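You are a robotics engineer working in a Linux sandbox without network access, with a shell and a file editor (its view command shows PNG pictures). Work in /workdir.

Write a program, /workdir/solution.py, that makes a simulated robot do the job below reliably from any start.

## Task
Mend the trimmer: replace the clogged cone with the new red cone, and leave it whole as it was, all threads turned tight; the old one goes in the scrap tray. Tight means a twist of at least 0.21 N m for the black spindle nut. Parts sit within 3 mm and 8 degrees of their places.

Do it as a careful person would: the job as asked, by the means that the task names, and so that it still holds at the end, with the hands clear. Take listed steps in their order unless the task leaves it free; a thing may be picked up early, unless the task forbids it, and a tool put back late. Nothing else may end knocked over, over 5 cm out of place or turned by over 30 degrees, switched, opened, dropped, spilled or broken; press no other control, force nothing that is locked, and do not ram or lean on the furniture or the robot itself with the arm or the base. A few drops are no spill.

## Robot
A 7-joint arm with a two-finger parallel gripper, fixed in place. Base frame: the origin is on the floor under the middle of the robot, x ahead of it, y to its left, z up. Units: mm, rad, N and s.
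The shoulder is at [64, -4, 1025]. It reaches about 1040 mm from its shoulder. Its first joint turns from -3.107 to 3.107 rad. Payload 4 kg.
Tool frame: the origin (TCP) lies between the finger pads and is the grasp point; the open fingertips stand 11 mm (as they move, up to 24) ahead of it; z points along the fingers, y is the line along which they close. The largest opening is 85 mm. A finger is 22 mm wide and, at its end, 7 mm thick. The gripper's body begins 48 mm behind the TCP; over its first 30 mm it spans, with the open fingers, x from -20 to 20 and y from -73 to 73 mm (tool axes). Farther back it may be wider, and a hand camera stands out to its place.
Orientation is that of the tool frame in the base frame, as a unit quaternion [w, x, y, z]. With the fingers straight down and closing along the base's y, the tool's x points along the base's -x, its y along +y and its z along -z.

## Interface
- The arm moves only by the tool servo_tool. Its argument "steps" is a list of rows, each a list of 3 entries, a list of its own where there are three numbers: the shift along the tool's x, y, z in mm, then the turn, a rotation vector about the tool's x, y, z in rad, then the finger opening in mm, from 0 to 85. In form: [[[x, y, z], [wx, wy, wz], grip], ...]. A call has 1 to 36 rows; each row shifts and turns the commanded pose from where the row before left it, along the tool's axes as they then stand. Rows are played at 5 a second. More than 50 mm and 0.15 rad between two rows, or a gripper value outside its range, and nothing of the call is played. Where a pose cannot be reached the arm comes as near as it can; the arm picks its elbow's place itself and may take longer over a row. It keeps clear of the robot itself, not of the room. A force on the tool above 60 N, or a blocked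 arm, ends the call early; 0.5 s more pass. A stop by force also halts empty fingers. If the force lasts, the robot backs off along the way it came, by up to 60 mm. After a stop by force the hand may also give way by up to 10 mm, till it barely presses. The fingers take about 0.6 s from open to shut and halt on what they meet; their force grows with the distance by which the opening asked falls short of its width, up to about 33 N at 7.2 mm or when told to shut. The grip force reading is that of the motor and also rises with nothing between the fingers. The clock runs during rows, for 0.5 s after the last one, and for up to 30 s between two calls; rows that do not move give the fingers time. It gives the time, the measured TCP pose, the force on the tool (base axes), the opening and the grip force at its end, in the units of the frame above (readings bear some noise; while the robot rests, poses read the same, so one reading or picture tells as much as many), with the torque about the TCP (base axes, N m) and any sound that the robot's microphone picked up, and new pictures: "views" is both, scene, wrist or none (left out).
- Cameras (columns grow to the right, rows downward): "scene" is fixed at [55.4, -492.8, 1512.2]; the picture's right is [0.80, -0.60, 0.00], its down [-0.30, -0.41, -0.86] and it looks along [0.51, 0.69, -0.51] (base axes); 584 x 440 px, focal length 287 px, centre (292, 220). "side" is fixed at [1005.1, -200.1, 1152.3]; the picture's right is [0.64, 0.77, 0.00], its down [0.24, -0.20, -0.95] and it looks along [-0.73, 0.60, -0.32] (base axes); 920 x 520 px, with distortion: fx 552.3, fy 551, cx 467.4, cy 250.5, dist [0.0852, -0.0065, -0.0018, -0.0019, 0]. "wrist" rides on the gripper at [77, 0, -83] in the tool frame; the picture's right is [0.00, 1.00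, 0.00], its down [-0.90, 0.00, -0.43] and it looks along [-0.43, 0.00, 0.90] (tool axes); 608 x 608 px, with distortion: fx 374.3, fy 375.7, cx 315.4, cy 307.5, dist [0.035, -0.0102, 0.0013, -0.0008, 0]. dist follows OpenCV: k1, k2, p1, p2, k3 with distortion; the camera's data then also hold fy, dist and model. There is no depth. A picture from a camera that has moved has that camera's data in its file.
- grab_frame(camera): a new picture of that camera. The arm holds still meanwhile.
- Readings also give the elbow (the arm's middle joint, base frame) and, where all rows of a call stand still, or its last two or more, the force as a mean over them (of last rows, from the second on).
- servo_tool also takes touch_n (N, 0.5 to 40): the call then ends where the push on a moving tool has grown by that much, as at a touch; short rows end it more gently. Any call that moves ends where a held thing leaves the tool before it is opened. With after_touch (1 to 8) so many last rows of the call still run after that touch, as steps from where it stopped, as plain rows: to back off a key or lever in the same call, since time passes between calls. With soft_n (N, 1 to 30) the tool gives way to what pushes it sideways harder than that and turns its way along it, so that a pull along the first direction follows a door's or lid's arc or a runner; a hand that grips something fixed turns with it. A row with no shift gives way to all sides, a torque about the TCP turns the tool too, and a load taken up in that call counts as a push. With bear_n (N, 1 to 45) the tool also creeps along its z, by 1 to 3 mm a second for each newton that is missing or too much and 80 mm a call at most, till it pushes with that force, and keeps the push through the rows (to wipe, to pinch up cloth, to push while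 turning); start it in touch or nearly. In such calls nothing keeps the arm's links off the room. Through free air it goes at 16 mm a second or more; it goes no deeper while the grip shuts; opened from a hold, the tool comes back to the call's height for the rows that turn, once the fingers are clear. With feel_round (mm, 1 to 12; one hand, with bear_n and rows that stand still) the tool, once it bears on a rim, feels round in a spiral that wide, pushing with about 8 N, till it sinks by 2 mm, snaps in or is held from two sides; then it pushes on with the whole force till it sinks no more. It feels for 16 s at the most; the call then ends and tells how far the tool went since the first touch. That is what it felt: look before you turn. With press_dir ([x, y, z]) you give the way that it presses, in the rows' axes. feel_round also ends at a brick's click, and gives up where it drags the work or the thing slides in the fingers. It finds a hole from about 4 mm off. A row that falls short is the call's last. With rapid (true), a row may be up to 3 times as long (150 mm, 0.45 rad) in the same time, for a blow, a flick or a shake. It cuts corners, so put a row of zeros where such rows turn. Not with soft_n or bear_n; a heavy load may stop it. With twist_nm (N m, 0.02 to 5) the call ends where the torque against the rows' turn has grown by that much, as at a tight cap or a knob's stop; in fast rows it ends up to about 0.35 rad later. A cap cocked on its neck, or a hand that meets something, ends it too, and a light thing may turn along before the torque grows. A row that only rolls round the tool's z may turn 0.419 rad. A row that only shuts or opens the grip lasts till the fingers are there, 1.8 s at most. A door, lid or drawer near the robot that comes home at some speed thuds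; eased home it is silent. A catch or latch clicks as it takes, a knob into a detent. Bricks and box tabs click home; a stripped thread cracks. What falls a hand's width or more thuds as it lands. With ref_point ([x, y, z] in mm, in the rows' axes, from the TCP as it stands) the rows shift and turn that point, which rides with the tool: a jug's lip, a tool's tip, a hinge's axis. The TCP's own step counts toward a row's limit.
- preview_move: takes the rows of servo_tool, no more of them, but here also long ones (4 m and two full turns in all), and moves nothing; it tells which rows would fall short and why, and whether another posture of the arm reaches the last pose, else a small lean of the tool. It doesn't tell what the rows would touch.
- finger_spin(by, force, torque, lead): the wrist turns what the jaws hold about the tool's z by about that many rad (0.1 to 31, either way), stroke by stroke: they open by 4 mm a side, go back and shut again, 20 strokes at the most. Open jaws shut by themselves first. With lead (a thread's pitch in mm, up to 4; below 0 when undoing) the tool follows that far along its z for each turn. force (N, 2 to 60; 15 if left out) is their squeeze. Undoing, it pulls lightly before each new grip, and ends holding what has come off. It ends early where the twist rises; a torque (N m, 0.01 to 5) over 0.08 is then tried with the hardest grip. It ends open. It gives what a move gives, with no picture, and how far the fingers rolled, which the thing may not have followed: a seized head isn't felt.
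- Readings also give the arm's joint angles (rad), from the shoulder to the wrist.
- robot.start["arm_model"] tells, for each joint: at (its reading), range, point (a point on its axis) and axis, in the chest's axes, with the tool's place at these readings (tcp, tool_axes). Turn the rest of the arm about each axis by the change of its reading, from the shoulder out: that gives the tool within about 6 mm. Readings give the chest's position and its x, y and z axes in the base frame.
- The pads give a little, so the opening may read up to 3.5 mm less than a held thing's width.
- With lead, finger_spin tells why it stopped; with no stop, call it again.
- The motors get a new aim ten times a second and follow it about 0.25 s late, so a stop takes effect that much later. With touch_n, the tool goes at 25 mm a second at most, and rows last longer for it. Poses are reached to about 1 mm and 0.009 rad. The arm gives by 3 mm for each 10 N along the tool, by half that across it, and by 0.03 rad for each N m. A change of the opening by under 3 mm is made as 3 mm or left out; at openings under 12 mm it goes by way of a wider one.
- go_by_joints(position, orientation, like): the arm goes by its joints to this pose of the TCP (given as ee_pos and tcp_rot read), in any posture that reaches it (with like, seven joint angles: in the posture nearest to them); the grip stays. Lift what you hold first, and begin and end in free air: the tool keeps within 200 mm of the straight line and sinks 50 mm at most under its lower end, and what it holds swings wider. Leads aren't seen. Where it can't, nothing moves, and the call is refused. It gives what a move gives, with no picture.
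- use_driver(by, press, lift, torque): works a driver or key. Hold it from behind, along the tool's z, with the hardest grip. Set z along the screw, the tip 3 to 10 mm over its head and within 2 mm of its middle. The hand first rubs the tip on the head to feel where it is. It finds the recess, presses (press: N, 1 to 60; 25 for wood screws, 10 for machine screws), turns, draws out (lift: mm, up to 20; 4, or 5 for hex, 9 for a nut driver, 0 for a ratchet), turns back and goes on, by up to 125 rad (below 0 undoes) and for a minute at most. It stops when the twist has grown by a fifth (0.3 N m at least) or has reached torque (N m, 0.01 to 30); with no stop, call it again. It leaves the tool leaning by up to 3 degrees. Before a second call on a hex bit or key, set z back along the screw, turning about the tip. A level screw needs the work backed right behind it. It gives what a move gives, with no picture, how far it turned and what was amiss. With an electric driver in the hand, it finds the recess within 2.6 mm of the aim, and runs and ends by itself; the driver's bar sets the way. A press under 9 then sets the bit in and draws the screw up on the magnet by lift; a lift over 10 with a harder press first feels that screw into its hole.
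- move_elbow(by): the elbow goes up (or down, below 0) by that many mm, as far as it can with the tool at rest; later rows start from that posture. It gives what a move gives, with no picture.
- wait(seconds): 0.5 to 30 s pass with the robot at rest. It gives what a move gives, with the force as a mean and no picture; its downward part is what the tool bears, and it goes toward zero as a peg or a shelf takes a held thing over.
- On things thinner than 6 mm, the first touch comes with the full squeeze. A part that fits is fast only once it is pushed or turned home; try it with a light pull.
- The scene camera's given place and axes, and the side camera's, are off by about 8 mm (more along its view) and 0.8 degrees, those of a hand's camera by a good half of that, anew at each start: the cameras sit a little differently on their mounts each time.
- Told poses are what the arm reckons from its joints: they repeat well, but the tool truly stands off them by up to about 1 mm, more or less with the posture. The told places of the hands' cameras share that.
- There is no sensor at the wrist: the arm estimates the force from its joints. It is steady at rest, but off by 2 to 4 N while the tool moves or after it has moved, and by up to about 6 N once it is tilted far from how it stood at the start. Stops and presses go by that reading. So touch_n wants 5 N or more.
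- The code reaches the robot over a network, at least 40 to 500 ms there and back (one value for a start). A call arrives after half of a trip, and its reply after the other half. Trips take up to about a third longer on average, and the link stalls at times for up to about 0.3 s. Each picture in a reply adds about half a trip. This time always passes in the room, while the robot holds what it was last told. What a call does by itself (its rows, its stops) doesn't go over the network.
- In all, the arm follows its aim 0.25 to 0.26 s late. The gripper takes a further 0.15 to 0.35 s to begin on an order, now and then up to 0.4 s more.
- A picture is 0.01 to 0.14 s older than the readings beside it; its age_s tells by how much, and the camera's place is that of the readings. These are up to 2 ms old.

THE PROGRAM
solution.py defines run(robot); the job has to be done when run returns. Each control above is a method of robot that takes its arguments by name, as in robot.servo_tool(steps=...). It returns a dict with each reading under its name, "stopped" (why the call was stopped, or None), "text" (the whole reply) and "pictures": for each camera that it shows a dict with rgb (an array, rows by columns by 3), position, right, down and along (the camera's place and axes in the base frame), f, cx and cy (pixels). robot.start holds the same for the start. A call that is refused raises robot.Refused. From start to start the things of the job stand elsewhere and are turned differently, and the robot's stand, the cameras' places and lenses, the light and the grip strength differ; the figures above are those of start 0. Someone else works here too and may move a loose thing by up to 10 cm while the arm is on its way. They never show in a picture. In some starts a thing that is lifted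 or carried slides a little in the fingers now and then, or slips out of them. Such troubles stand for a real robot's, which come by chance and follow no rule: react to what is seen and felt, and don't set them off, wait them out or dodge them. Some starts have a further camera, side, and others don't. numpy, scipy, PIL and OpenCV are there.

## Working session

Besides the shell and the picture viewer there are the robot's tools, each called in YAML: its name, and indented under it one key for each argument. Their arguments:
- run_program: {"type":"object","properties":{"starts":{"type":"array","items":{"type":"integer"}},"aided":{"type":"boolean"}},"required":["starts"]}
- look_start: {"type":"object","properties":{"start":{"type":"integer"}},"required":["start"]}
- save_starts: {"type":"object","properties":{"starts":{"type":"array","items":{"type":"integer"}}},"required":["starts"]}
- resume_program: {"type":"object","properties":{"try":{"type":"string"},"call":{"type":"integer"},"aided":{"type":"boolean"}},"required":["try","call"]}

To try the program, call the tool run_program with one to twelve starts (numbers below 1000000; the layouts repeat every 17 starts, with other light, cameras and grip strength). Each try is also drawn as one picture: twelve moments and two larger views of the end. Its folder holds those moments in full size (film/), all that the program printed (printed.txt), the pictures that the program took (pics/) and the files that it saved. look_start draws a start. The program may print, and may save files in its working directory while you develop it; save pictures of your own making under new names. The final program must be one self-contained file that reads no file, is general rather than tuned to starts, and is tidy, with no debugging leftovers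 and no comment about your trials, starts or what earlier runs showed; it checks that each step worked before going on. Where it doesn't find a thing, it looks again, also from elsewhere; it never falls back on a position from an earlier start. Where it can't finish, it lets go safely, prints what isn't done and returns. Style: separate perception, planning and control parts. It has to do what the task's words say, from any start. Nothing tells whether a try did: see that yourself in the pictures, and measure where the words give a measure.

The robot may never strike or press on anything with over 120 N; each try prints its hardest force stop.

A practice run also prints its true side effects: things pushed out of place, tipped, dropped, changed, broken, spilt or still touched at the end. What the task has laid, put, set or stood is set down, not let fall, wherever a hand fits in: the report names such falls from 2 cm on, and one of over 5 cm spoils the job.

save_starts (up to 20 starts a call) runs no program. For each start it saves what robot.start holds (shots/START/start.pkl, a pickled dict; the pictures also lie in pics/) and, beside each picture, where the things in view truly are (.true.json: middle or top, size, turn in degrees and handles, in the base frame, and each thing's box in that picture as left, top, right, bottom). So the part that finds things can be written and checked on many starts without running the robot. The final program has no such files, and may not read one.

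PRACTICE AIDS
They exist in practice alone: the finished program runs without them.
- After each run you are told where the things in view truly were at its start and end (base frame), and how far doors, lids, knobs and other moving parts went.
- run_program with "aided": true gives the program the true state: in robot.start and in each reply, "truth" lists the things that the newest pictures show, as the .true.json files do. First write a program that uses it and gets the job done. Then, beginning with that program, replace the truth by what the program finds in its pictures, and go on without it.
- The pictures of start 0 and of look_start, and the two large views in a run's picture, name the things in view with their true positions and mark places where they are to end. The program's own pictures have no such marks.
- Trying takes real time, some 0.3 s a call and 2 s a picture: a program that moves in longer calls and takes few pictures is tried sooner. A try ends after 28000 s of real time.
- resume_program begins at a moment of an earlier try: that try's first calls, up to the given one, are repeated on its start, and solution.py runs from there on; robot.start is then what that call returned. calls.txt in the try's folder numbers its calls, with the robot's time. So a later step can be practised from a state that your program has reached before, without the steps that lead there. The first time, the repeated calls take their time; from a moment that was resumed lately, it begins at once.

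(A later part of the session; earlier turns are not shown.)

View /workdir/runs/023_start110/film.png

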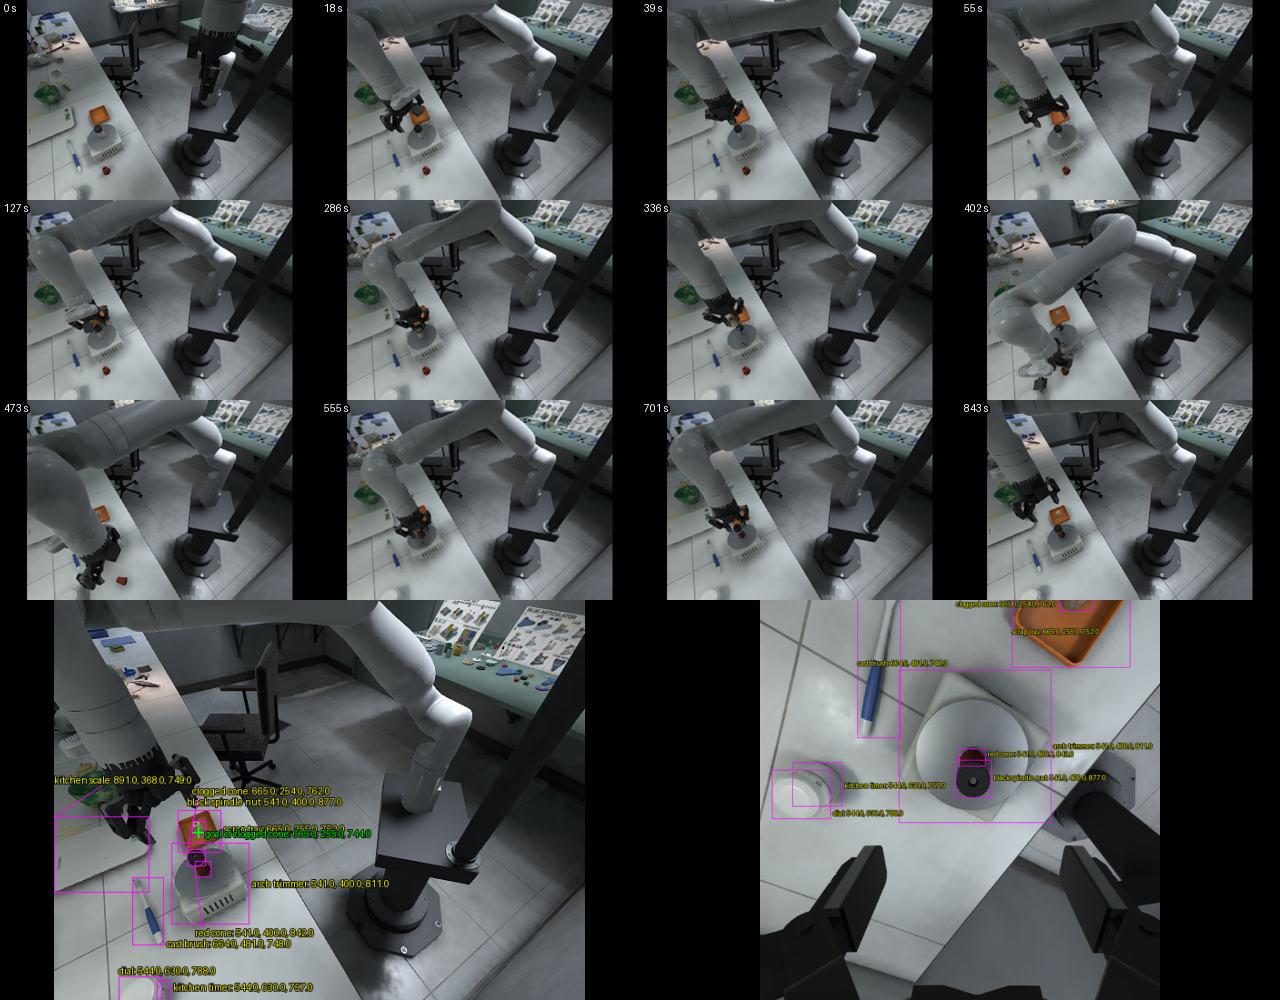

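run_program:
  starts: [300,301,302,303,304,305,306,307,308,309,310,311]
  aided: false

```text
start 300: the program ran to its end; ended at 690 s after 163 calls; force stops 0; side effects: none; picture: runs/030_start300/film.png
truly, at the start (base frame, mm): red cone middle [483.0, 516.0, 758.0], turned 61.0 degrees; steel flange middle [612.0, 329.0, 864.0], turned -45.0 degrees; black spindle nut middle [612.0, 329.0, 877.0], turned -45.0 degrees; clogged cone middle [612.0, 329.0, 842.0], turned -45.0 degrees; scrap tray top [735.0, 184.0, 744.0], turned -45.0 degrees
truly, at the end (base frame, mm): red cone middle [611.0, 329.0, 842.0], turned 105.0 degrees; steel flange middle [611.0, 329.0, 864.0], turned -46.0 degrees; black spindle nut middle [612.0, 329.0, 877.0], turned -54.0 degrees; clogged cone middle [736.0, 181.0, 762.0], turned 164.0 degrees; scrap tray top [735.0, 184.0, 744.0], turned -45.0 degrees; arch trimmer middle [612.0, 329.0, 811.0], turned -45.0 degrees; cast brush middle [735.0, 410.0, 748.0], turned -37.0 degrees; dial middle [615.0, 559.0, 788.0], turned to 0.0 degrees (shut 0.0, open 355.0); scrap tray middle [735.0, 184.0, 752.0], turned -45.0 degrees; kitchen timer middle [615.0, 559.0, 757.0], turned -45.0 degrees; bath time dial middle [854.0, 579.0, 775.0], turned to 0.0 degrees (shut 0.0, open 270.0); bath go key middle [889.0, 553.0, 775.0], slid to -0.0 (shut 0.0, open 2.0); curing time dial middle [645.0, 716.0, 825.0], turned to 0.0 degrees (shut 0.0, open 270.0); kitchen scale tare button middle [940.0, 198.0, 759.0], slid to -0.0 (shut 0.0, open 2.0); kitchen scale middle [962.0, 297.0, 749.0], turned -45.0 degrees; bath lid middle [891.0, 637.0, 880.0], turned -45.0 degrees
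truly, parts that move: kitchen scale tare button slides from 0 (shut) to 2 (open) mm: -0 at the start, -0 to -0 on the way, -0 at the end; dial turns from 0 (shut) to 355 (open) degrees: 0 at the start, 0 to 0 on the way, 0 at the end; bath time dial turns from 0 (shut) to 270 (open) degrees: 0 at the start, 0 to 0 on the way, 0 at the end; bath go key slides from 0 (shut) to 2 (open) mm: -0 at the start, -0 to -0 on the way, -0 at the end; curing time dial turns from 0 (shut) to 270 (open) degrees: 0 at the start, 0 to 0 on the way, 0 at the end; top blue cabinet drawer slides from 0 (shut) to 315 (open) mm: 0 at the start, 0 to 0 on the way, 0 at the end; start key slides from 0 (shut) to 2 (open) mm: -0 at the start, -0 to -0 on the way, -0 at the end; curing box door turns from 0 (shut) to 115 (open) degrees: 0 at the start, 0 to 0 on the way, 0 at the end
Done: the red cone is fitted, the nut is tight and the clogged cone is in the tray.

start 301: the program ran to its end; ended at 833 s after 200 calls; force stops 0; side effects: none; picture: runs/030_start301/film.png
truly, at the start (base frame, mm): red cone middle [402.0, 500.0, 758.0], turned -113.0 degrees; steel flange middle [541.0, 400.0, 864.0], turned -45.0 degrees; black spindle nut middle [541.0, 400.0, 877.0], turned -45.0 degrees; clogged cone middle [541.0, 400.0, 842.0], turned -45.0 degrees; scrap tray top [665.0, 255.0, 744.0], turned -45.0 degrees
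truly, at the end (base frame, mm): red cone middle [541.0, 400.0, 842.0], turned -142.0 degrees; steel flange middle [541.0, 399.0, 864.0], turned -35.0 degrees; black spindle nut middle [541.0, 400.0, 877.0], turned -45.0 degrees; clogged cone middle [666.0, 253.0, 762.0], turned -52.0 degrees; scrap tray top [665.0, 255.0, 744.0], turned -45.0 degrees; arch trimmer middle [541.0, 400.0, 811.0], turned -45.0 degrees; cast brush middle [665.0, 481.0, 748.0], turned -37.0 degrees; dial middle [544.0, 629.0, 788.0], turned to 0.0 degrees (shut 0.0, open 355.0); scrap tray middle [665.0, 255.0, 752.0], turned -45.0 degrees; kitchen timer middle [544.0, 629.0, 757.0], turned -45.0 degrees; bath time dial middle [784.0, 649.0, 775.0], turned to 0.0 degrees (shut 0.0, open 270.0); bath go key middle [819.0, 623.0, 775.0], slid to -0.0 (shut 0.0, open 2.0); curing time dial middle [574.0, 786.0, 825.0], turned to 0.0 degrees (shut 0.0, open 270.0); kitchen scale tare button middle [869.0, 268.0, 759.0], slid to -0.0 (shut 0.0, open 2.0); kitchen scale middle [891.0, 368.0, 749.0], turned -45.0 degrees; bath lid middle [820.0, 707.0, 880.0], turned -45.0 degrees
truly, parts that move: kitchen scale tare button slides from 0 (shut) to 2 (open) mm: -0 at the start, -0 to -0 on the way, -0 at the end; dial turns from 0 (shut) to 355 (open) degrees: 0 at the start, 0 to 0 on the way, 0 at the end; bath time dial turns from 0 (shut) to 270 (open) degrees: 0 at the start, 0 to 0 on the way, 0 at the end; curing time dial turns from 0 (shut) to 270 (open) degrees: 0 at the start, 0 to 0 on the way, 0 at the end; bath go key slides from 0 (shut) to 2 (open) mm: -0 at the start, -0 to -0 on the way, -0 at the end; top blue cabinet drawer slides from 0 (shut) to 315 (open) mm: 0 at the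 start, 0 to 0 on the way, 0 at the end; start key slides from 0 (shut) to 2 (open) mm: -0 at the start, -0 to -0 on the way, -0 at the end; curing box door turns from 0 (shut) to 115 (open) degrees: 0 at the start, 0 to 0 on the way, 0 at the end
Trying again: the red cone slipped out of the fingers.
Done: the red cone is fitted, the nut is tight and the clogged cone is in the tray.

start 302: the program ran to its end; ended at 701 s after 163 calls; force stops 0; side effects: none; picture: runs/030_start302/film.png
truly, at the start (base frame, mm): red cone middle [416.0, 487.0, 758.0], turned 163.0 degrees; steel flange middle [541.0, 400.0, 864.0], turned -45.0 degrees; black spindle nut middle [541.0, 400.0, 877.0], turned -45.0 degrees; clogged cone middle [541.0, 400.0, 842.0], turned -45.0 degrees; scrap tray top [665.0, 255.0, 744.0], turned -45.0 degrees
truly, at the end (base frame, mm): red cone middle [541.0, 400.0, 842.0], turned 64.0 degrees; steel flange middle [541.0, 400.0, 864.0], turned -41.0 degrees; black spindle nut middle [541.0, 400.0, 877.0], turned -45.0 degrees; clogged cone middle [666.0, 253.0, 762.0], turned -54.0 degrees; scrap tray top [665.0, 255.0, 744.0], turned -45.0 degrees; arch trimmer middle [541.0, 400.0, 811.0], turned -45.0 degrees; cast brush middle [664.0, 481.0, 748.0], turned -37.0 degrees; dial middle [544.0, 630.0, 788.0], turned to 0.0 degrees (shut 0.0, open 355.0); scrap tray middle [665.0, 255.0, 752.0], turned -45.0 degrees; kitchen timer middle [544.0, 630.0, 757.0], turned -45.0 degrees; bath time dial middle [783.0, 650.0, 775.0], turned to 0.0 degrees (shut 0.0, open 270.0); bath go key middle [818.0, 624.0, 775.0], slid to -0.0 (shut 0.0, open 2.0); curing time dial middle [574.0, 787.0, 825.0], turned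 to 0.0 degrees (shut 0.0, open 270.0); kitchen scale tare button middle [869.0, 268.0, 759.0], slid to -0.0 (shut 0.0, open 2.0); kitchen scale middle [891.0, 368.0, 749.0], turned -45.0 degrees; bath lid middle [820.0, 707.0, 880.0], turned -45.0 degrees
truly, parts that move: kitchen scale tare button slides from 0 (shut) to 2 (open) mm: -0 at the start, -0 to -0 on the way, -0 at the end; dial turns from 0 (shut) to 355 (open) degrees: 0 at the start, 0 to 0 on the way, 0 at the end; bath time dial turns from 0 (shut) to 270 (open) degrees: 0 at the start, 0 to 0 on the way, 0 at the end; curing time dial turns from 0 (shut) to 270 (open) degrees: 0 at the start, 0 to 0 on the way, 0 at the end; bath go key slides from 0 (shut) to 2 (open) mm: -0 at the start, -0 to -0 on the way, -0 at the end; top blue cabinet drawer slides from 0 (shut) to 315 (open) mm: 0 at the start, 0 to 0 on the way, 0 at the end; start key slides from 0 (shut) to 2 (open) mm: -0 at the start, -0 to -0 on the way, -0 at the end; curing box door turns from 0 (shut) to 115 (open) degrees: 0 at the start, 0 to 0 on the way, 0 at the end
Done: the red cone is fitted, the nut is tight and the clogged cone is in the tray.

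start 303: the program ran to its end; ended at 700 s after 168 calls; force stops 0; side effects: none; picture: runs/030_start303/film.png
truly, at the start (base frame, mm): red cone middle [454.0, 542.0, 758.0], turned 122.0 degrees; steel flange middle [541.0, 470.0, 864.0], turned -45.0 degrees; black spindle nut middle [541.0, 470.0, 877.0], turned -45.0 degrees; clogged cone middle [541.0, 470.0, 842.0], turned -45.0 degrees; scrap tray top [665.0, 326.0, 744.0], turned -45.0 degrees
truly, at the end (base frame, mm): red cone middle [541.0, 470.0, 842.0], turned -34.0 degrees; steel flange middle [541.0, 471.0, 864.0], turned -44.0 degrees; black spindle nut middle [541.0, 470.0, 877.0], turned -47.0 degrees; clogged cone middle [666.0, 325.0, 762.0], turned -56.0 degrees; scrap tray top [665.0, 326.0, 744.0], turned -45.0 degrees; arch trimmer middle [541.0, 470.0, 811.0], turned -45.0 degrees; cast brush middle [664.0, 552.0, 748.0], turned -37.0 degrees; dial middle [544.0, 700.0, 788.0], turned to 0.0 degrees (shut 0.0, open 355.0); scrap tray middle [665.0, 326.0, 752.0], turned -45.0 degrees; kitchen timer middle [544.0, 700.0, 757.0], turned -45.0 degrees; bath time dial middle [783.0, 720.0, 775.0], turned to 0.0 degrees (shut 0.0, open 270.0); bath go key middle [818.0, 695.0, 775.0], slid to -0.0 (shut 0.0, open 2.0); kitchen scale tare button middle [869.0, 339.0, 759.0], slid to -0.0 (shut 0.0, open 2.0); curing time dial middle [574.0, 857.0, 825.0], turned to 0.0 degrees (shut 0.0, open 270.0); kitchen scale middle [891.0, 439.0, 749.0], turned -45.0 degrees; bath lid middle [820.0, 778.0, 880.0], turned -45.0 degrees
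truly, parts that move: kitchen scale tare button slides from 0 (shut) to 2 (open) mm: -0 at the start, -0 to -0 on the way, -0 at the end; dial turns from 0 (shut) to 355 (open) degrees: 0 at the start, 0 to 0 on the way, 0 at the end; bath time dial turns from 0 (shut) to 270 (open) degrees: 0 at the start, 0 to 0 on the way, 0 at the end; bath go key slides from 0 (shut) to 2 (open) mm: -0 at the start, -0 to -0 on the way, -0 at the end; curing time dial turns from 0 (shut) to 270 (open) degrees: 0 at the start, 0 to 0 on the way, 0 at the end; curing box door turns from 0 (shut) to 115 (open) degrees: 0 at the start, 0 to 0 on the way, 0 at the end; start key slides from 0 (shut) to 2 (open) mm: -0 at the start, -0 to -0 on the way, -0 at the end
Done: the red cone is fitted, the nut is tight and the clogged cone is in the tray.

start 304: the program ran to its end; ended at 678 s after 164 calls; force stops 0; side effects: none; picture: runs/030_start304/film.png
truly, at the start (base frame, mm): red cone middle [319.0, 480.0, 758.0], turned -175.0 degrees; steel flange middle [470.0, 400.0, 864.0], turned -45.0 degrees; black spindle nut middle [470.0, 400.0, 877.0], turned -45.0 degrees; clogged cone middle [470.0, 400.0, 842.0], turned -45.0 degrees; scrap tray top [594.0, 255.0, 744.0], turned -45.0 degrees
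truly, at the end (base frame, mm): red cone middle [470.0, 400.0, 842.0], turned -104.0 degrees; steel flange middle [470.0, 400.0, 864.0], turned 135.0 degrees; black spindle nut middle [470.0, 400.0, 877.0], turned -45.0 degrees; clogged cone middle [593.0, 254.0, 762.0], turned 149.0 degrees; scrap tray top [594.0, 255.0, 744.0], turned -45.0 degrees; arch trimmer middle [470.0, 400.0, 811.0], turned -45.0 degrees; cast brush middle [594.0, 481.0, 748.0], turned -37.0 degrees; dial middle [474.0, 630.0, 788.0], turned to 0.0 degrees (shut 0.0, open 355.0); scrap tray middle [594.0, 255.0, 752.0], turned -45.0 degrees; kitchen timer middle [474.0, 630.0, 757.0], turned -45.0 degrees; bath time dial middle [713.0, 649.0, 775.0], turned to 0.0 degrees (shut 0.0, open 270.0); bath go key middle [748.0, 624.0, 775.0], slid to -0.0 (shut 0.0, open 2.0); curing time dial middle [503.0, 787.0, 825.0], turned to 0.0 degrees (shut 0.0, open 270.0); kitchen scale tare button middle [798.0, 268.0, 759.0], slid to -0.0 (shut 0.0, open 2.0); kitchen scale middle [820.0, 368.0, 749.0], turned -45.0 degrees; bath lid middle [749.0, 707.0, 880.0], turned -45.0 degrees
truly, parts that move: kitchen scale tare button slides from 0 (shut) to 2 (open) mm: -0 at the start, -0 to -0 on the way, -0 at the end; dial turns from 0 (shut) to 355 (open) degrees: 0 at the start, 0 to 0 on the way, 0 at the end; bath time dial turns from 0 (shut) to 270 (open) degrees: 0 at the start, 0 to 0 on the way, 0 at the end; curing time dial turns from 0 (shut) to 270 (open) degrees: 0 at the start, 0 to 0 on the way, 0 at the end; bath go key slides from 0 (shut) to 2 (open) mm: -0 at the start, -0 to -0 on the way, -0 at the end; start key slides from 0 (shut) to 2 (open) mm: -0 at the start, -0 to -0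 on the way, -0 at the end; curing box door turns from 0 (shut) to 115 (open) degrees: 0 at the start, 0 to 0 on the way, 0 at the end
Done: the red cone is fitted, the nut is tight and the clogged cone is in the tray.

start 305: the program ran to its end; ended at 688 s after 157 calls; force stops 0; side effects: none; picture: runs/030_start305/film.png
truly, at the start (base frame, mm): red cone middle [374.0, 685.0, 758.0], turned -152.0 degrees; steel flange middle [541.0, 470.0, 864.0], turned -45.0 degrees; black spindle nut middle [541.0, 470.0, 877.0], turned -45.0 degrees; clogged cone middle [541.0, 470.0, 842.0], turned -45.0 degrees; scrap tray top [665.0, 326.0, 744.0], turned -45.0 degrees; scrap tray middle [665.0, 326.0, 752.0], turned -45.0 degrees
truly, at the end (base frame, mm): red cone middle [540.0, 471.0, 842.0], turned -81.0 degrees; steel flange middle [540.0, 470.0, 864.0], turned -45.0 degrees; black spindle nut middle [541.0, 470.0, 877.0], turned 132.0 degrees; clogged cone middle [665.0, 322.0, 762.0], turned 150.0 degrees; scrap tray top [665.0, 326.0, 744.0], turned -45.0 degrees; arch trimmer middle [541.0, 470.0, 811.0], turned -45.0 degrees; cast brush middle [664.0, 552.0, 748.0], turned -37.0 degrees; dial middle [544.0, 700.0, 788.0], turned to 0.0 degrees (shut 0.0, open 355.0); scrap tray middle [665.0, 326.0, 752.0], turned -45.0 degrees; kitchen timer middle [544.0, 700.0, 757.0], turned -45.0 degrees; bath time dial middle [783.0, 720.0, 775.0], turned to 0.0 degrees (shut 0.0, open 270.0); bath go key middle [818.0, 695.0, 775.0], slid to -0.0 (shut 0.0, open 2.0); curing time dial middle [574.0, 857.0, 825.0], turned to 0.0 degrees (shut 0.0, open 270.0); kitchen scale tare button middle [869.0, 339.0, 759.0], slid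 to -0.0 (shut 0.0, open 2.0); kitchen scale middle [891.0, 439.0, 749.0], turned -45.0 degrees; bath lid middle [820.0, 778.0, 880.0], turned -45.0 degrees
truly, parts that move: kitchen scale tare button slides from 0 (shut) to 2 (open) mm: -0 at the start, -0 to -0 on the way, -0 at the end; dial turns from 0 (shut) to 355 (open) degrees: 0 at the start, 0 to 0 on the way, 0 at the end; bath time dial turns from 0 (shut) to 270 (open) degrees: 0 at the start, 0 to 0 on the way, 0 at the end; bath go key slides from 0 (shut) to 2 (open) mm: -0 at the start, -0 to -0 on the way, -0 at the end; curing time dial turns from 0 (shut) to 270 (open) degrees: 0 at the start, 0 to 0 on the way, 0 at the end; top blue cabinet drawer slides from 0 (shut) to 315 (open) mm: 0 at the start, 0 to 0 on the way, 0 at the end; start key slides from 0 (shut) to 2 (open) mm: -0 at the start, -0 to -0 on the way, -0 at the end; curing box door turns from 0 (shut) to 115 (open) degrees: 0 at the start, 0 to 0 on the way, 0 at the end
Done: the red cone is fitted, the nut is tight and the clogged cone is in the tray.

start 306: the program ran to its end; ended at 695 s after 164 calls; force stops 0; side effects: none; picture: runs/030_start306/film.png
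truly, at the start (base frame, mm): red cone middle [409.0, 604.0, 758.0], turned -16.0 degrees; steel flange middle [505.0, 364.0, 864.0], turned -45.0 degrees; black spindle nut middle [505.0, 364.0, 877.0], turned -45.0 degrees; clogged cone middle [505.0, 364.0, 842.0], turned -45.0 degrees; scrap tray top [629.0, 219.0, 744.0], turned -45.0 degrees
truly, at the end (base frame, mm): red cone middle [505.0, 364.0, 842.0], turned 64.0 degrees; steel flange middle [506.0, 365.0, 864.0], turned 136.0 degrees; black spindle nut middle [505.0, 364.0, 877.0], turned -43.0 degrees; clogged cone middle [629.0, 217.0, 762.0], turned -51.0 degrees; scrap tray top [629.0, 219.0, 744.0], turned -45.0 degrees; arch trimmer middle [505.0, 364.0, 811.0], turned -45.0 degrees; cast brush middle [629.0, 446.0, 748.0], turned -37.0 degrees; dial middle [509.0, 594.0, 788.0], turned to 0.0 degrees (shut 0.0, open 355.0); scrap tray middle [629.0, 219.0, 752.0], turned -45.0 degrees; kitchen timer middle [509.0, 594.0, 757.0], turned -45.0 degrees; bath time dial middle [748.0, 614.0, 775.0], turned to 0.0 degrees (shut 0.0, open 270.0); bath go key middle [783.0, 588.0, 775.0], slid to -0.0 (shut 0.0, open 2.0); curing time dial middle [539.0, 751.0, 825.0], turned to 0.0 degrees (shut 0.0, open 270.0); kitchen scale middle [855.0, 333.0, 749.0], turned -45.0 degrees; bath lid middle [785.0, 672.0, 880.0], turned -45.0 degrees
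truly, parts that move: dial turns from 0 (shut) to 355 (open) degrees: 0 at the start, 0 to 0 on the way, 0 at the end; bath time dial turns from 0 (shut) to 270 (open) degrees: 0 at the start, 0 to 0 on the way, 0 at the end; bath go key slides from 0 (shut) to 2 (open) mm: -0 at the start, -0 to -0 on the way, -0 at the end; kitchen scale tare button slides from 0 (shut) to 2 (open) mm: -0 at the start, -0 to -0 on the way, -0 at the end; curing time dial turns from 0 (shut) to 270 (open) degrees: 0 at the start, 0 to 0 on the way, 0 at the end; top blue cabinet drawer slides from 0 (shut) to 315 (open) mm: 0 at the start, 0 to 0 on the way, 0 at the end; curing box door turns from 0 (shut) to 115 (open) degrees: 0 at the start, 0 to 0 on the way, 0 at the end; start key slides from 0 (shut) to 2 (open) mm: -0 at the start, -0 to -0 on the way, -0 at the end
Done: the red cone is fitted, the nut is tight and the clogged cone is in the tray.

start 307: the program ran to its end; ended at 716 s after 157 calls; force stops 0; side effects: none; picture: runs/030_start307/film.png
truly, at the start (base frame, mm): red cone middle [394.0, 518.0, 758.0], turned 156.0 degrees; steel flange middle [611.0, 400.0, 864.0], turned -45.0 degrees; black spindle nut middle [611.0, 400.0, 877.0], turned -45.0 degrees; clogged cone middle [611.0, 400.0, 842.0], turned -45.0 degrees; scrap tray top [735.0, 255.0, 744.0], turned -45.0 degrees
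truly, at the end (base frame, mm): red cone middle [611.0, 400.0, 842.0], turned 57.0 degrees; steel flange middle [612.0, 400.0, 864.0], turned -42.0 degrees; black spindle nut middle [612.0, 400.0, 877.0], turned -50.0 degrees; clogged cone middle [736.0, 255.0, 762.0], turned -26.0 degrees; scrap tray top [735.0, 255.0, 744.0], turned -45.0 degrees; arch trimmer middle [612.0, 400.0, 811.0], turned -45.0 degrees; cast brush middle [735.0, 481.0, 748.0], turned -37.0 degrees; scrap tray middle [735.0, 255.0, 752.0], turned -45.0 degrees; dial middle [615.0, 630.0, 788.0], turned to 0.0 degrees (shut 0.0, open 355.0); kitchen timer middle [615.0, 630.0, 757.0], turned -45.0 degrees; bath time dial middle [854.0, 650.0, 775.0], turned to 0.0 degrees (shut 0.0, open 270.0); curing time dial middle [645.0, 787.0, 825.0], turned to 0.0 degrees (shut 0.0, open 270.0); bath go key middle [889.0, 624.0, 775.0], slid to -0.0 (shut 0.0, open 2.0); kitchen scale middle [962.0, 368.0, 749.0], turned -45.0 degrees; bath lid middle [891.0, 707.0, 880.0], turned -45.0 degrees
truly, parts that move: kitchen scale tare button slides from 0 (shut) to 2 (open) mm: -0 at the start, -0 to -0 on the way, -0 at the end; dial turns from 0 (shut) to 355 (open) degrees: 0 at the start, 0 to 0 on the way, 0 at the end; bath time dial turns from 0 (shut) to 270 (open) degrees: 0 at the start, 0 to 0 on the way, 0 at the end; bath go key slides from 0 (shut) to 2 (open) mm: -0 at the start, -0 to -0 on the way, -0 at the end; curing time dial turns from 0 (shut) to 270 (open) degrees: 0 at the start, 0 to 0 on the way, 0 at the end; start key slides from 0 (shut) to 2 (open) mm: -0 at the start, -0 to -0 on the way, -0 at the end; curing box door turns from 0 (shut) to 115 (open) degrees: 0 at the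 start, 0 to 0 on the way, 0 at the end
Done: the red cone is fitted, the nut is tight and the clogged cone is in the tray.

start 308: the program ran to its end; ended at 680 s after 166 calls; force stops 0; side effects: none; picture: runs/030_start308/film.png
truly, at the start (base frame, mm): red cone middle [452.0, 488.0, 758.0], turned 12.0 degrees; steel flange middle [505.0, 364.0, 864.0], turned -45.0 degrees; black spindle nut middle [505.0, 364.0, 877.0], turned -45.0 degrees; clogged cone middle [505.0, 364.0, 842.0], turned -45.0 degrees; scrap tray top [629.0, 219.0, 744.0], turned -45.0 degrees; arch trimmer middle [505.0, 364.0, 811.0], turned -45.0 degrees
truly, at the end (base frame, mm): red cone middle [506.0, 364.0, 842.0], turned 38.0 degrees; steel flange middle [505.0, 364.0, 864.0], turned -43.0 degrees; black spindle nut middle [505.0, 364.0, 877.0], turned 134.0 degrees; clogged cone middle [628.0, 216.0, 762.0], turned 153.0 degrees; scrap tray top [629.0, 219.0, 744.0], turned -45.0 degrees; arch trimmer middle [505.0, 364.0, 811.0], turned -45.0 degrees; cast brush middle [629.0, 446.0, 748.0], turned -37.0 degrees; dial middle [509.0, 594.0, 788.0], turned to 0.0 degrees (shut 0.0, open 355.0); scrap tray middle [629.0, 219.0, 752.0], turned -45.0 degrees; kitchen timer middle [509.0, 594.0, 757.0], turned -45.0 degrees; bath time dial middle [748.0, 614.0, 775.0], turned to 0.0 degrees (shut 0.0, open 270.0); curing time dial middle [539.0, 751.0, 825.0], turned to 0.0 degrees (shut 0.0, open 270.0); kitchen scale middle [855.0, 333.0, 749.0], turned -45.0 degrees; bath lid middle [785.0, 672.0, 880.0], turned -45.0 degrees
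truly, parts that move: kitchen scale tare button slides from 0 (shut) to 2 (open) mm: -0 at the start, -0 to -0 on the way, -0 at the end; dial turns from 0 (shut) to 355 (open) degrees: 0 at the start, 0 to 0 on the way, 0 at the end; bath time dial turns from 0 (shut) to 270 (open) degrees: 0 at the start, 0 to 0 on the way, 0 at the end; curing time dial turns from 0 (shut) to 270 (open) degrees: 0 at the start, 0 to 0 on the way, 0 at the end; top blue cabinet drawer slides from 0 (shut) to 315 (open) mm: 0 at the start, 0 to 0 on the way, 0 at the end; bath go key slides from 0 (shut) to 2 (open) mm: -0 at the start, -0 to -0 on the way, -0 at the end; curing box door turns from 0 (shut) to 115 (open) degrees: 0 at the start, 0 to 0 on the way, 0 at the end; second blue cabinet drawer slides from 0 (shut) to 315 (open) mm: 0 at the start, 0 to 0 on the way, 0 at the end
Done: the red cone is fitted, the nut is tight and the clogged cone is in the tray.

start 309: the program ran to its end; ended at 715 s after 170 calls; force stops 0; side effects: none; picture: runs/030_start309/film.png
truly, at the start (base frame, mm): red cone middle [460.0, 331.0, 758.0], turned -10.0 degrees; steel flange middle [576.0, 294.0, 864.0], turned -45.0 degrees; black spindle nut middle [576.0, 294.0, 877.0], turned -45.0 degrees; clogged cone middle [576.0, 294.0, 842.0], turned -45.0 degrees; scrap tray top [700.0, 149.0, 744.0], turned -45.0 degrees
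truly, at the end (base frame, mm): red cone middle [576.0, 293.0, 842.0], turned 99.0 degrees; steel flange middle [576.0, 293.0, 864.0], turned -45.0 degrees; black spindle nut middle [576.0, 294.0, 877.0], turned 126.0 degrees; clogged cone middle [699.0, 148.0, 762.0], turned 160.0 degrees; scrap tray top [700.0, 149.0, 744.0], turned -45.0 degrees; arch trimmer middle [576.0, 294.0, 811.0], turned -45.0 degrees; cast brush middle [700.0, 375.0, 748.0], turned -37.0 degrees; dial middle [580.0, 523.0, 788.0], turned to 0.0 degrees (shut 0.0, open 355.0); scrap tray middle [700.0, 149.0, 752.0], turned -45.0 degrees; kitchen timer middle [580.0, 523.0, 757.0], turned -45.0 degrees; bath time dial middle [819.0, 543.0, 775.0], turned to 0.0 degrees (shut 0.0, open 270.0); bath go key middle [854.0, 518.0, 775.0], slid to -0.0 (shut 0.0, open 2.0); curing time dial middle [609.0, 681.0, 825.0], turned to 0.0 degrees (shut 0.0, open 270.0); kitchen scale tare button middle [904.0, 162.0, 759.0], slid to -0.0 (shut 0.0, open 2.0); kitchen scale middle [926.0, 262.0, 749.0], turned -45.0 degrees; bath lid middle [855.0, 601.0, 880.0], turned -45.0 degrees
truly, parts that move: kitchen scale tare button slides from 0 (shut) to 2 (open) mm: -0 at the start, -0 to -0 on the way, -0 at the end; dial turns from 0 (shut) to 355 (open) degrees: 0 at the start, 0 to 0 on the way, 0 at the end; bath time dial turns from 0 (shut) to 270 (open) degrees: 0 at the start, 0 to 0 on the way, 0 at the end; bath go key slides from 0 (shut) to 2 (open) mm: -0 at the start, -0 to -0 on the way, -0 at the end; curing time dial turns from 0 (shut) to 270 (open) degrees: 0 at the start, 0 to 0 on the way, 0 at the end; top blue cabinet drawer slides from 0 (shut) to 315 (open) mm: 0 at the start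, 0 to 0 on the way, 0 at the end; start key slides from 0 (shut) to 2 (open) mm: -0 at the start, -0 to -0 on the way, -0 at the end; curing box door turns from 0 (shut) to 115 (open) degrees: 0 at the start, 0 to 0 on the way, 0 at the end
Done: the red cone is fitted, the nut is tight and the clogged cone is in the tray.

start 310: the program ran to its end; ended at 663 s after 152 calls; force stops 0; side effects: none; picture: runs/030_start310/film.png
truly, at the start (base frame, mm): red cone middle [372.0, 561.0, 758.0], turned -17.0 degrees; steel flange middle [541.0, 470.0, 864.0], turned -45.0 degrees; black spindle nut middle [541.0, 470.0, 877.0], turned -45.0 degrees; clogged cone middle [541.0, 470.0, 842.0], turned -45.0 degrees; scrap tray top [665.0, 325.0, 744.0], turned -45.0 degrees
truly, at the end (base frame, mm): red cone middle [541.0, 470.0, 842.0], turned 52.0 degrees; steel flange middle [541.0, 470.0, 864.0], turned 135.0 degrees; black spindle nut middle [541.0, 470.0, 877.0], turned -48.0 degrees; clogged cone middle [666.0, 322.0, 762.0], turned 145.0 degrees; scrap tray top [665.0, 325.0, 744.0], turned -45.0 degrees; arch trimmer middle [541.0, 470.0, 811.0], turned -45.0 degrees; cast brush middle [665.0, 552.0, 748.0], turned -37.0 degrees; dial middle [544.0, 700.0, 788.0], turned to 0.0 degrees (shut 0.0, open 355.0); scrap tray middle [665.0, 325.0, 752.0], turned -45.0 degrees; kitchen timer middle [544.0, 700.0, 757.0], turned -45.0 degrees; bath time dial middle [784.0, 720.0, 775.0], turned to 0.0 degrees (shut 0.0, open 270.0); bath go key middle [819.0, 694.0, 775.0], slid to -0.0 (shut 0.0, open 2.0); curing time dial middle [574.0, 857.0, 825.0], turned to 0.0 degrees (shut 0.0, open 270.0); kitchen scale middle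 [891.0, 438.0, 749.0], turned -45.0 degrees; bath lid middle [820.0, 778.0, 880.0], turned -45.0 degrees
truly, parts that move: kitchen scale tare button slides from 0 (shut) to 2 (open) mm: -0 at the start, -0 to -0 on the way, -0 at the end; dial turns from 0 (shut) to 355 (open) degrees: 0 at the start, 0 to 0 on the way, 0 at the end; bath time dial turns from 0 (shut) to 270 (open) degrees: 0 at the start, 0 to 0 on the way, 0 at the end; bath go key slides from 0 (shut) to 2 (open) mm: -0 at the start, -0 to -0 on the way, -0 at the end; curing time dial turns from 0 (shut) to 270 (open) degrees: 0 at the start, 0 to 0 on the way, 0 at the end; top blue cabinet drawer slides from 0 (shut) to 315 (open) mm: 0 at the start, 0 to 0 on the way, 0 at the end; start key slides from 0 (shut) to 2 (open) mm: -0 at the start, -0 to -0 on the way, -0 at the end; curing box door turns from 0 (shut) to 115 (open) degrees: 0 at the start, 0 to 0 on the way, 0 at the end
Done: the red cone is fitted, the nut is tight and the clogged cone is in the tray.

start 311: the program ran to its end; ended at 735 s after 165 calls; force stops 0; side effects: none; picture: runs/030_start311/film.png
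truly, at the start (base frame, mm): red cone middle [397.0, 354.0, 758.0], turned -74.0 degrees; steel flange middle [505.0, 294.0, 864.0], turned -45.0 degrees; black spindle nut middle [505.0, 294.0, 877.0], turned -45.0 degrees; clogged cone middle [505.0, 294.0, 842.0], turned -45.0 degrees; scrap tray top [629.0, 149.0, 744.0], turned -45.0 degrees
truly, at the end (base frame, mm): red cone middle [506.0, 294.0, 842.0], turned 41.0 degrees; steel flange middle [505.0, 293.0, 864.0], turned -43.0 degrees; black spindle nut middle [505.0, 294.0, 877.0], turned -50.0 degrees; clogged cone middle [629.0, 145.0, 762.0], turned 159.0 degrees; scrap tray top [629.0, 149.0, 744.0], turned -45.0 degrees; arch trimmer middle [505.0, 294.0, 811.0], turned -45.0 degrees; cast brush middle [629.0, 375.0, 748.0], turned -37.0 degrees; dial middle [509.0, 523.0, 788.0], turned to 0.0 degrees (shut 0.0, open 355.0); scrap tray middle [629.0, 149.0, 752.0], turned -45.0 degrees; kitchen timer middle [509.0, 523.0, 757.0], turned -45.0 degrees; bath time dial middle [748.0, 543.0, 775.0], turned to 0.0 degrees (shut 0.0, open 270.0); bath go key middle [783.0, 518.0, 775.0], slid to -0.0 (shut 0.0, open 2.0); curing time dial middle [539.0, 681.0, 825.0], turned to 0.0 degrees (shut 0.0, open 270.0); kitchen scale tare button middle [834.0, 162.0, 759.0], slid to -0.0 (shut 0.0, open 2.0); kitchen scale middle [855.0, 262.0, 749.0], turned -45.0 degrees; bath lid middle [785.0, 601.0, 880.0], turned -45.0 degrees
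truly, parts that move: kitchen scale tare button slides from 0 (shut) to 2 (open) mm: -0 at the start, -0 to -0 on the way, -0 at the end; dial turns from 0 (shut) to 355 (open) degrees: 0 at the start, 0 to 0 on the way, 0 at the end; bath time dial turns from 0 (shut) to 270 (open) degrees: 0 at the start, 0 to 0 on the way, 0 at the end; curing time dial turns from 0 (shut) to 270 (open) degrees: 0 at the start, 0 to 0 on the way, 0 at the end; bath go key slides from 0 (shut) to 2 (open) mm: -0 at the start, -0 to -0 on the way, -0 at the end; top blue cabinet drawer slides from 0 (shut) to 315 (open) mm: 0 at the start, 0 to 0 on the way, 0 at the end; start key slides from 0 (shut) to 2 (open) mm: -0 at the start, -0 to -0 on the way, -0 at the end; curing box door turns from 0 (shut) to 115 (open) degrees: 0 at the start, 0 to 0 on the way, 0 at the end
Done: the red cone is fitted, the nut is tight and the clogged cone is in the tray.
```

View /workdir/runs/030_start301/film.png

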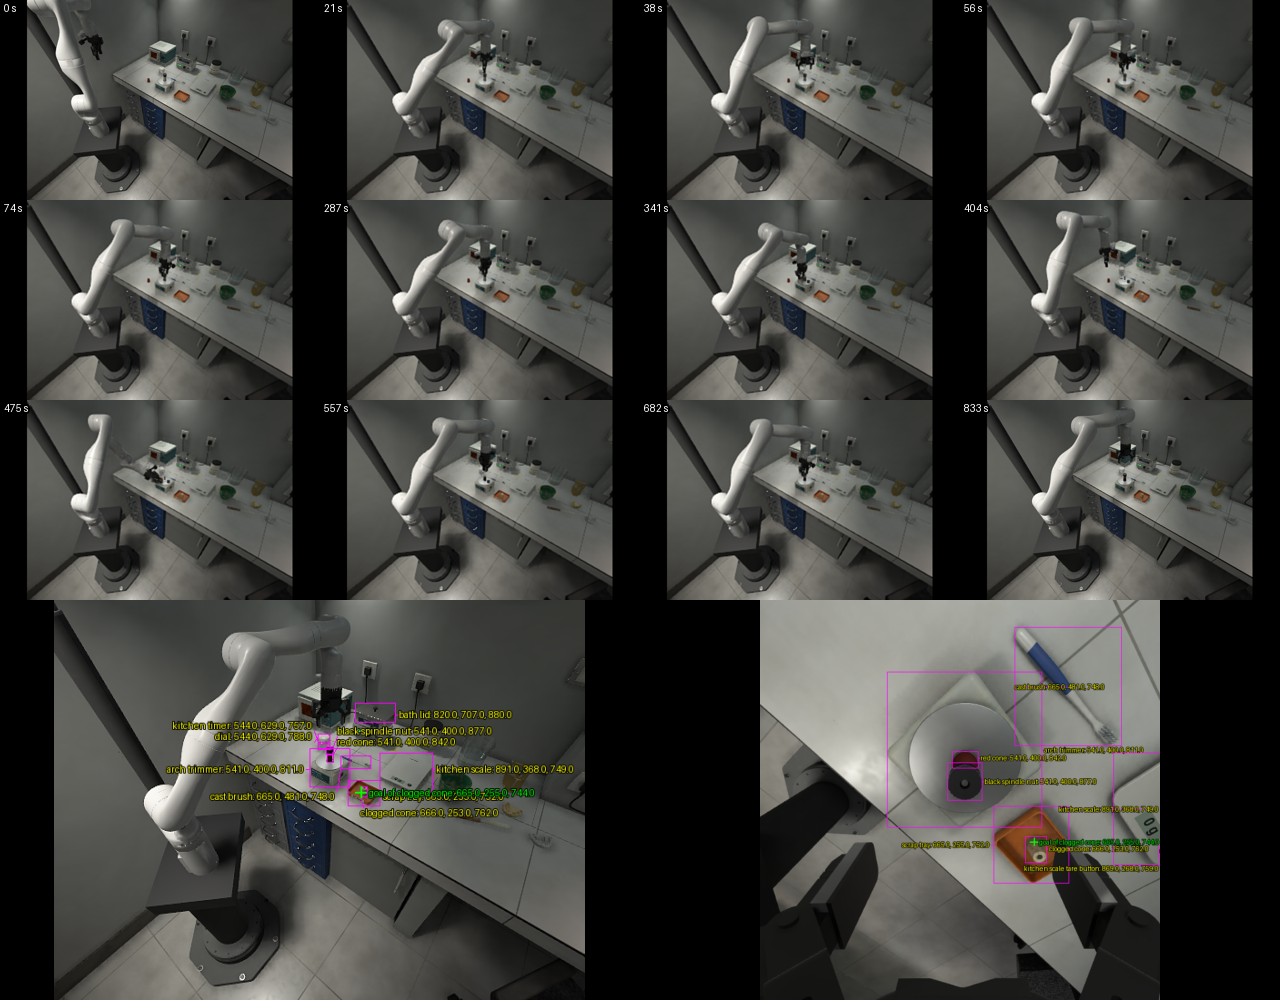

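```bash
cd /workdir && cmp solution.py runs/030_start311/solution.py && echo same && grep -nE "open\(|truth|pickle|imwrite|imread|np\.(save|load)" solution.py; grep -n "print(" solution.py; cat runs/030_start3*/printed.txt | sort | uniq -c
```

```text
same
1290:            print(f"Trying again: {mishap}.")
1335:        print(f"The {self.hold.part.name} is still in the hand: there was no safe place to let it go.")
1352:            print(f"Stopped: {trouble}. Not done: {'; '.join(name for name, _ in steps[index:])}.")
1355:        print("Done: the red cone is fitted, the nut is tight and the clogged cone is in the tray.")
     12 Done: the red cone is fitted, the nut is tight and the clogged cone is in the tray.
      1 Trying again: the red cone slipped out of the fingers.
```

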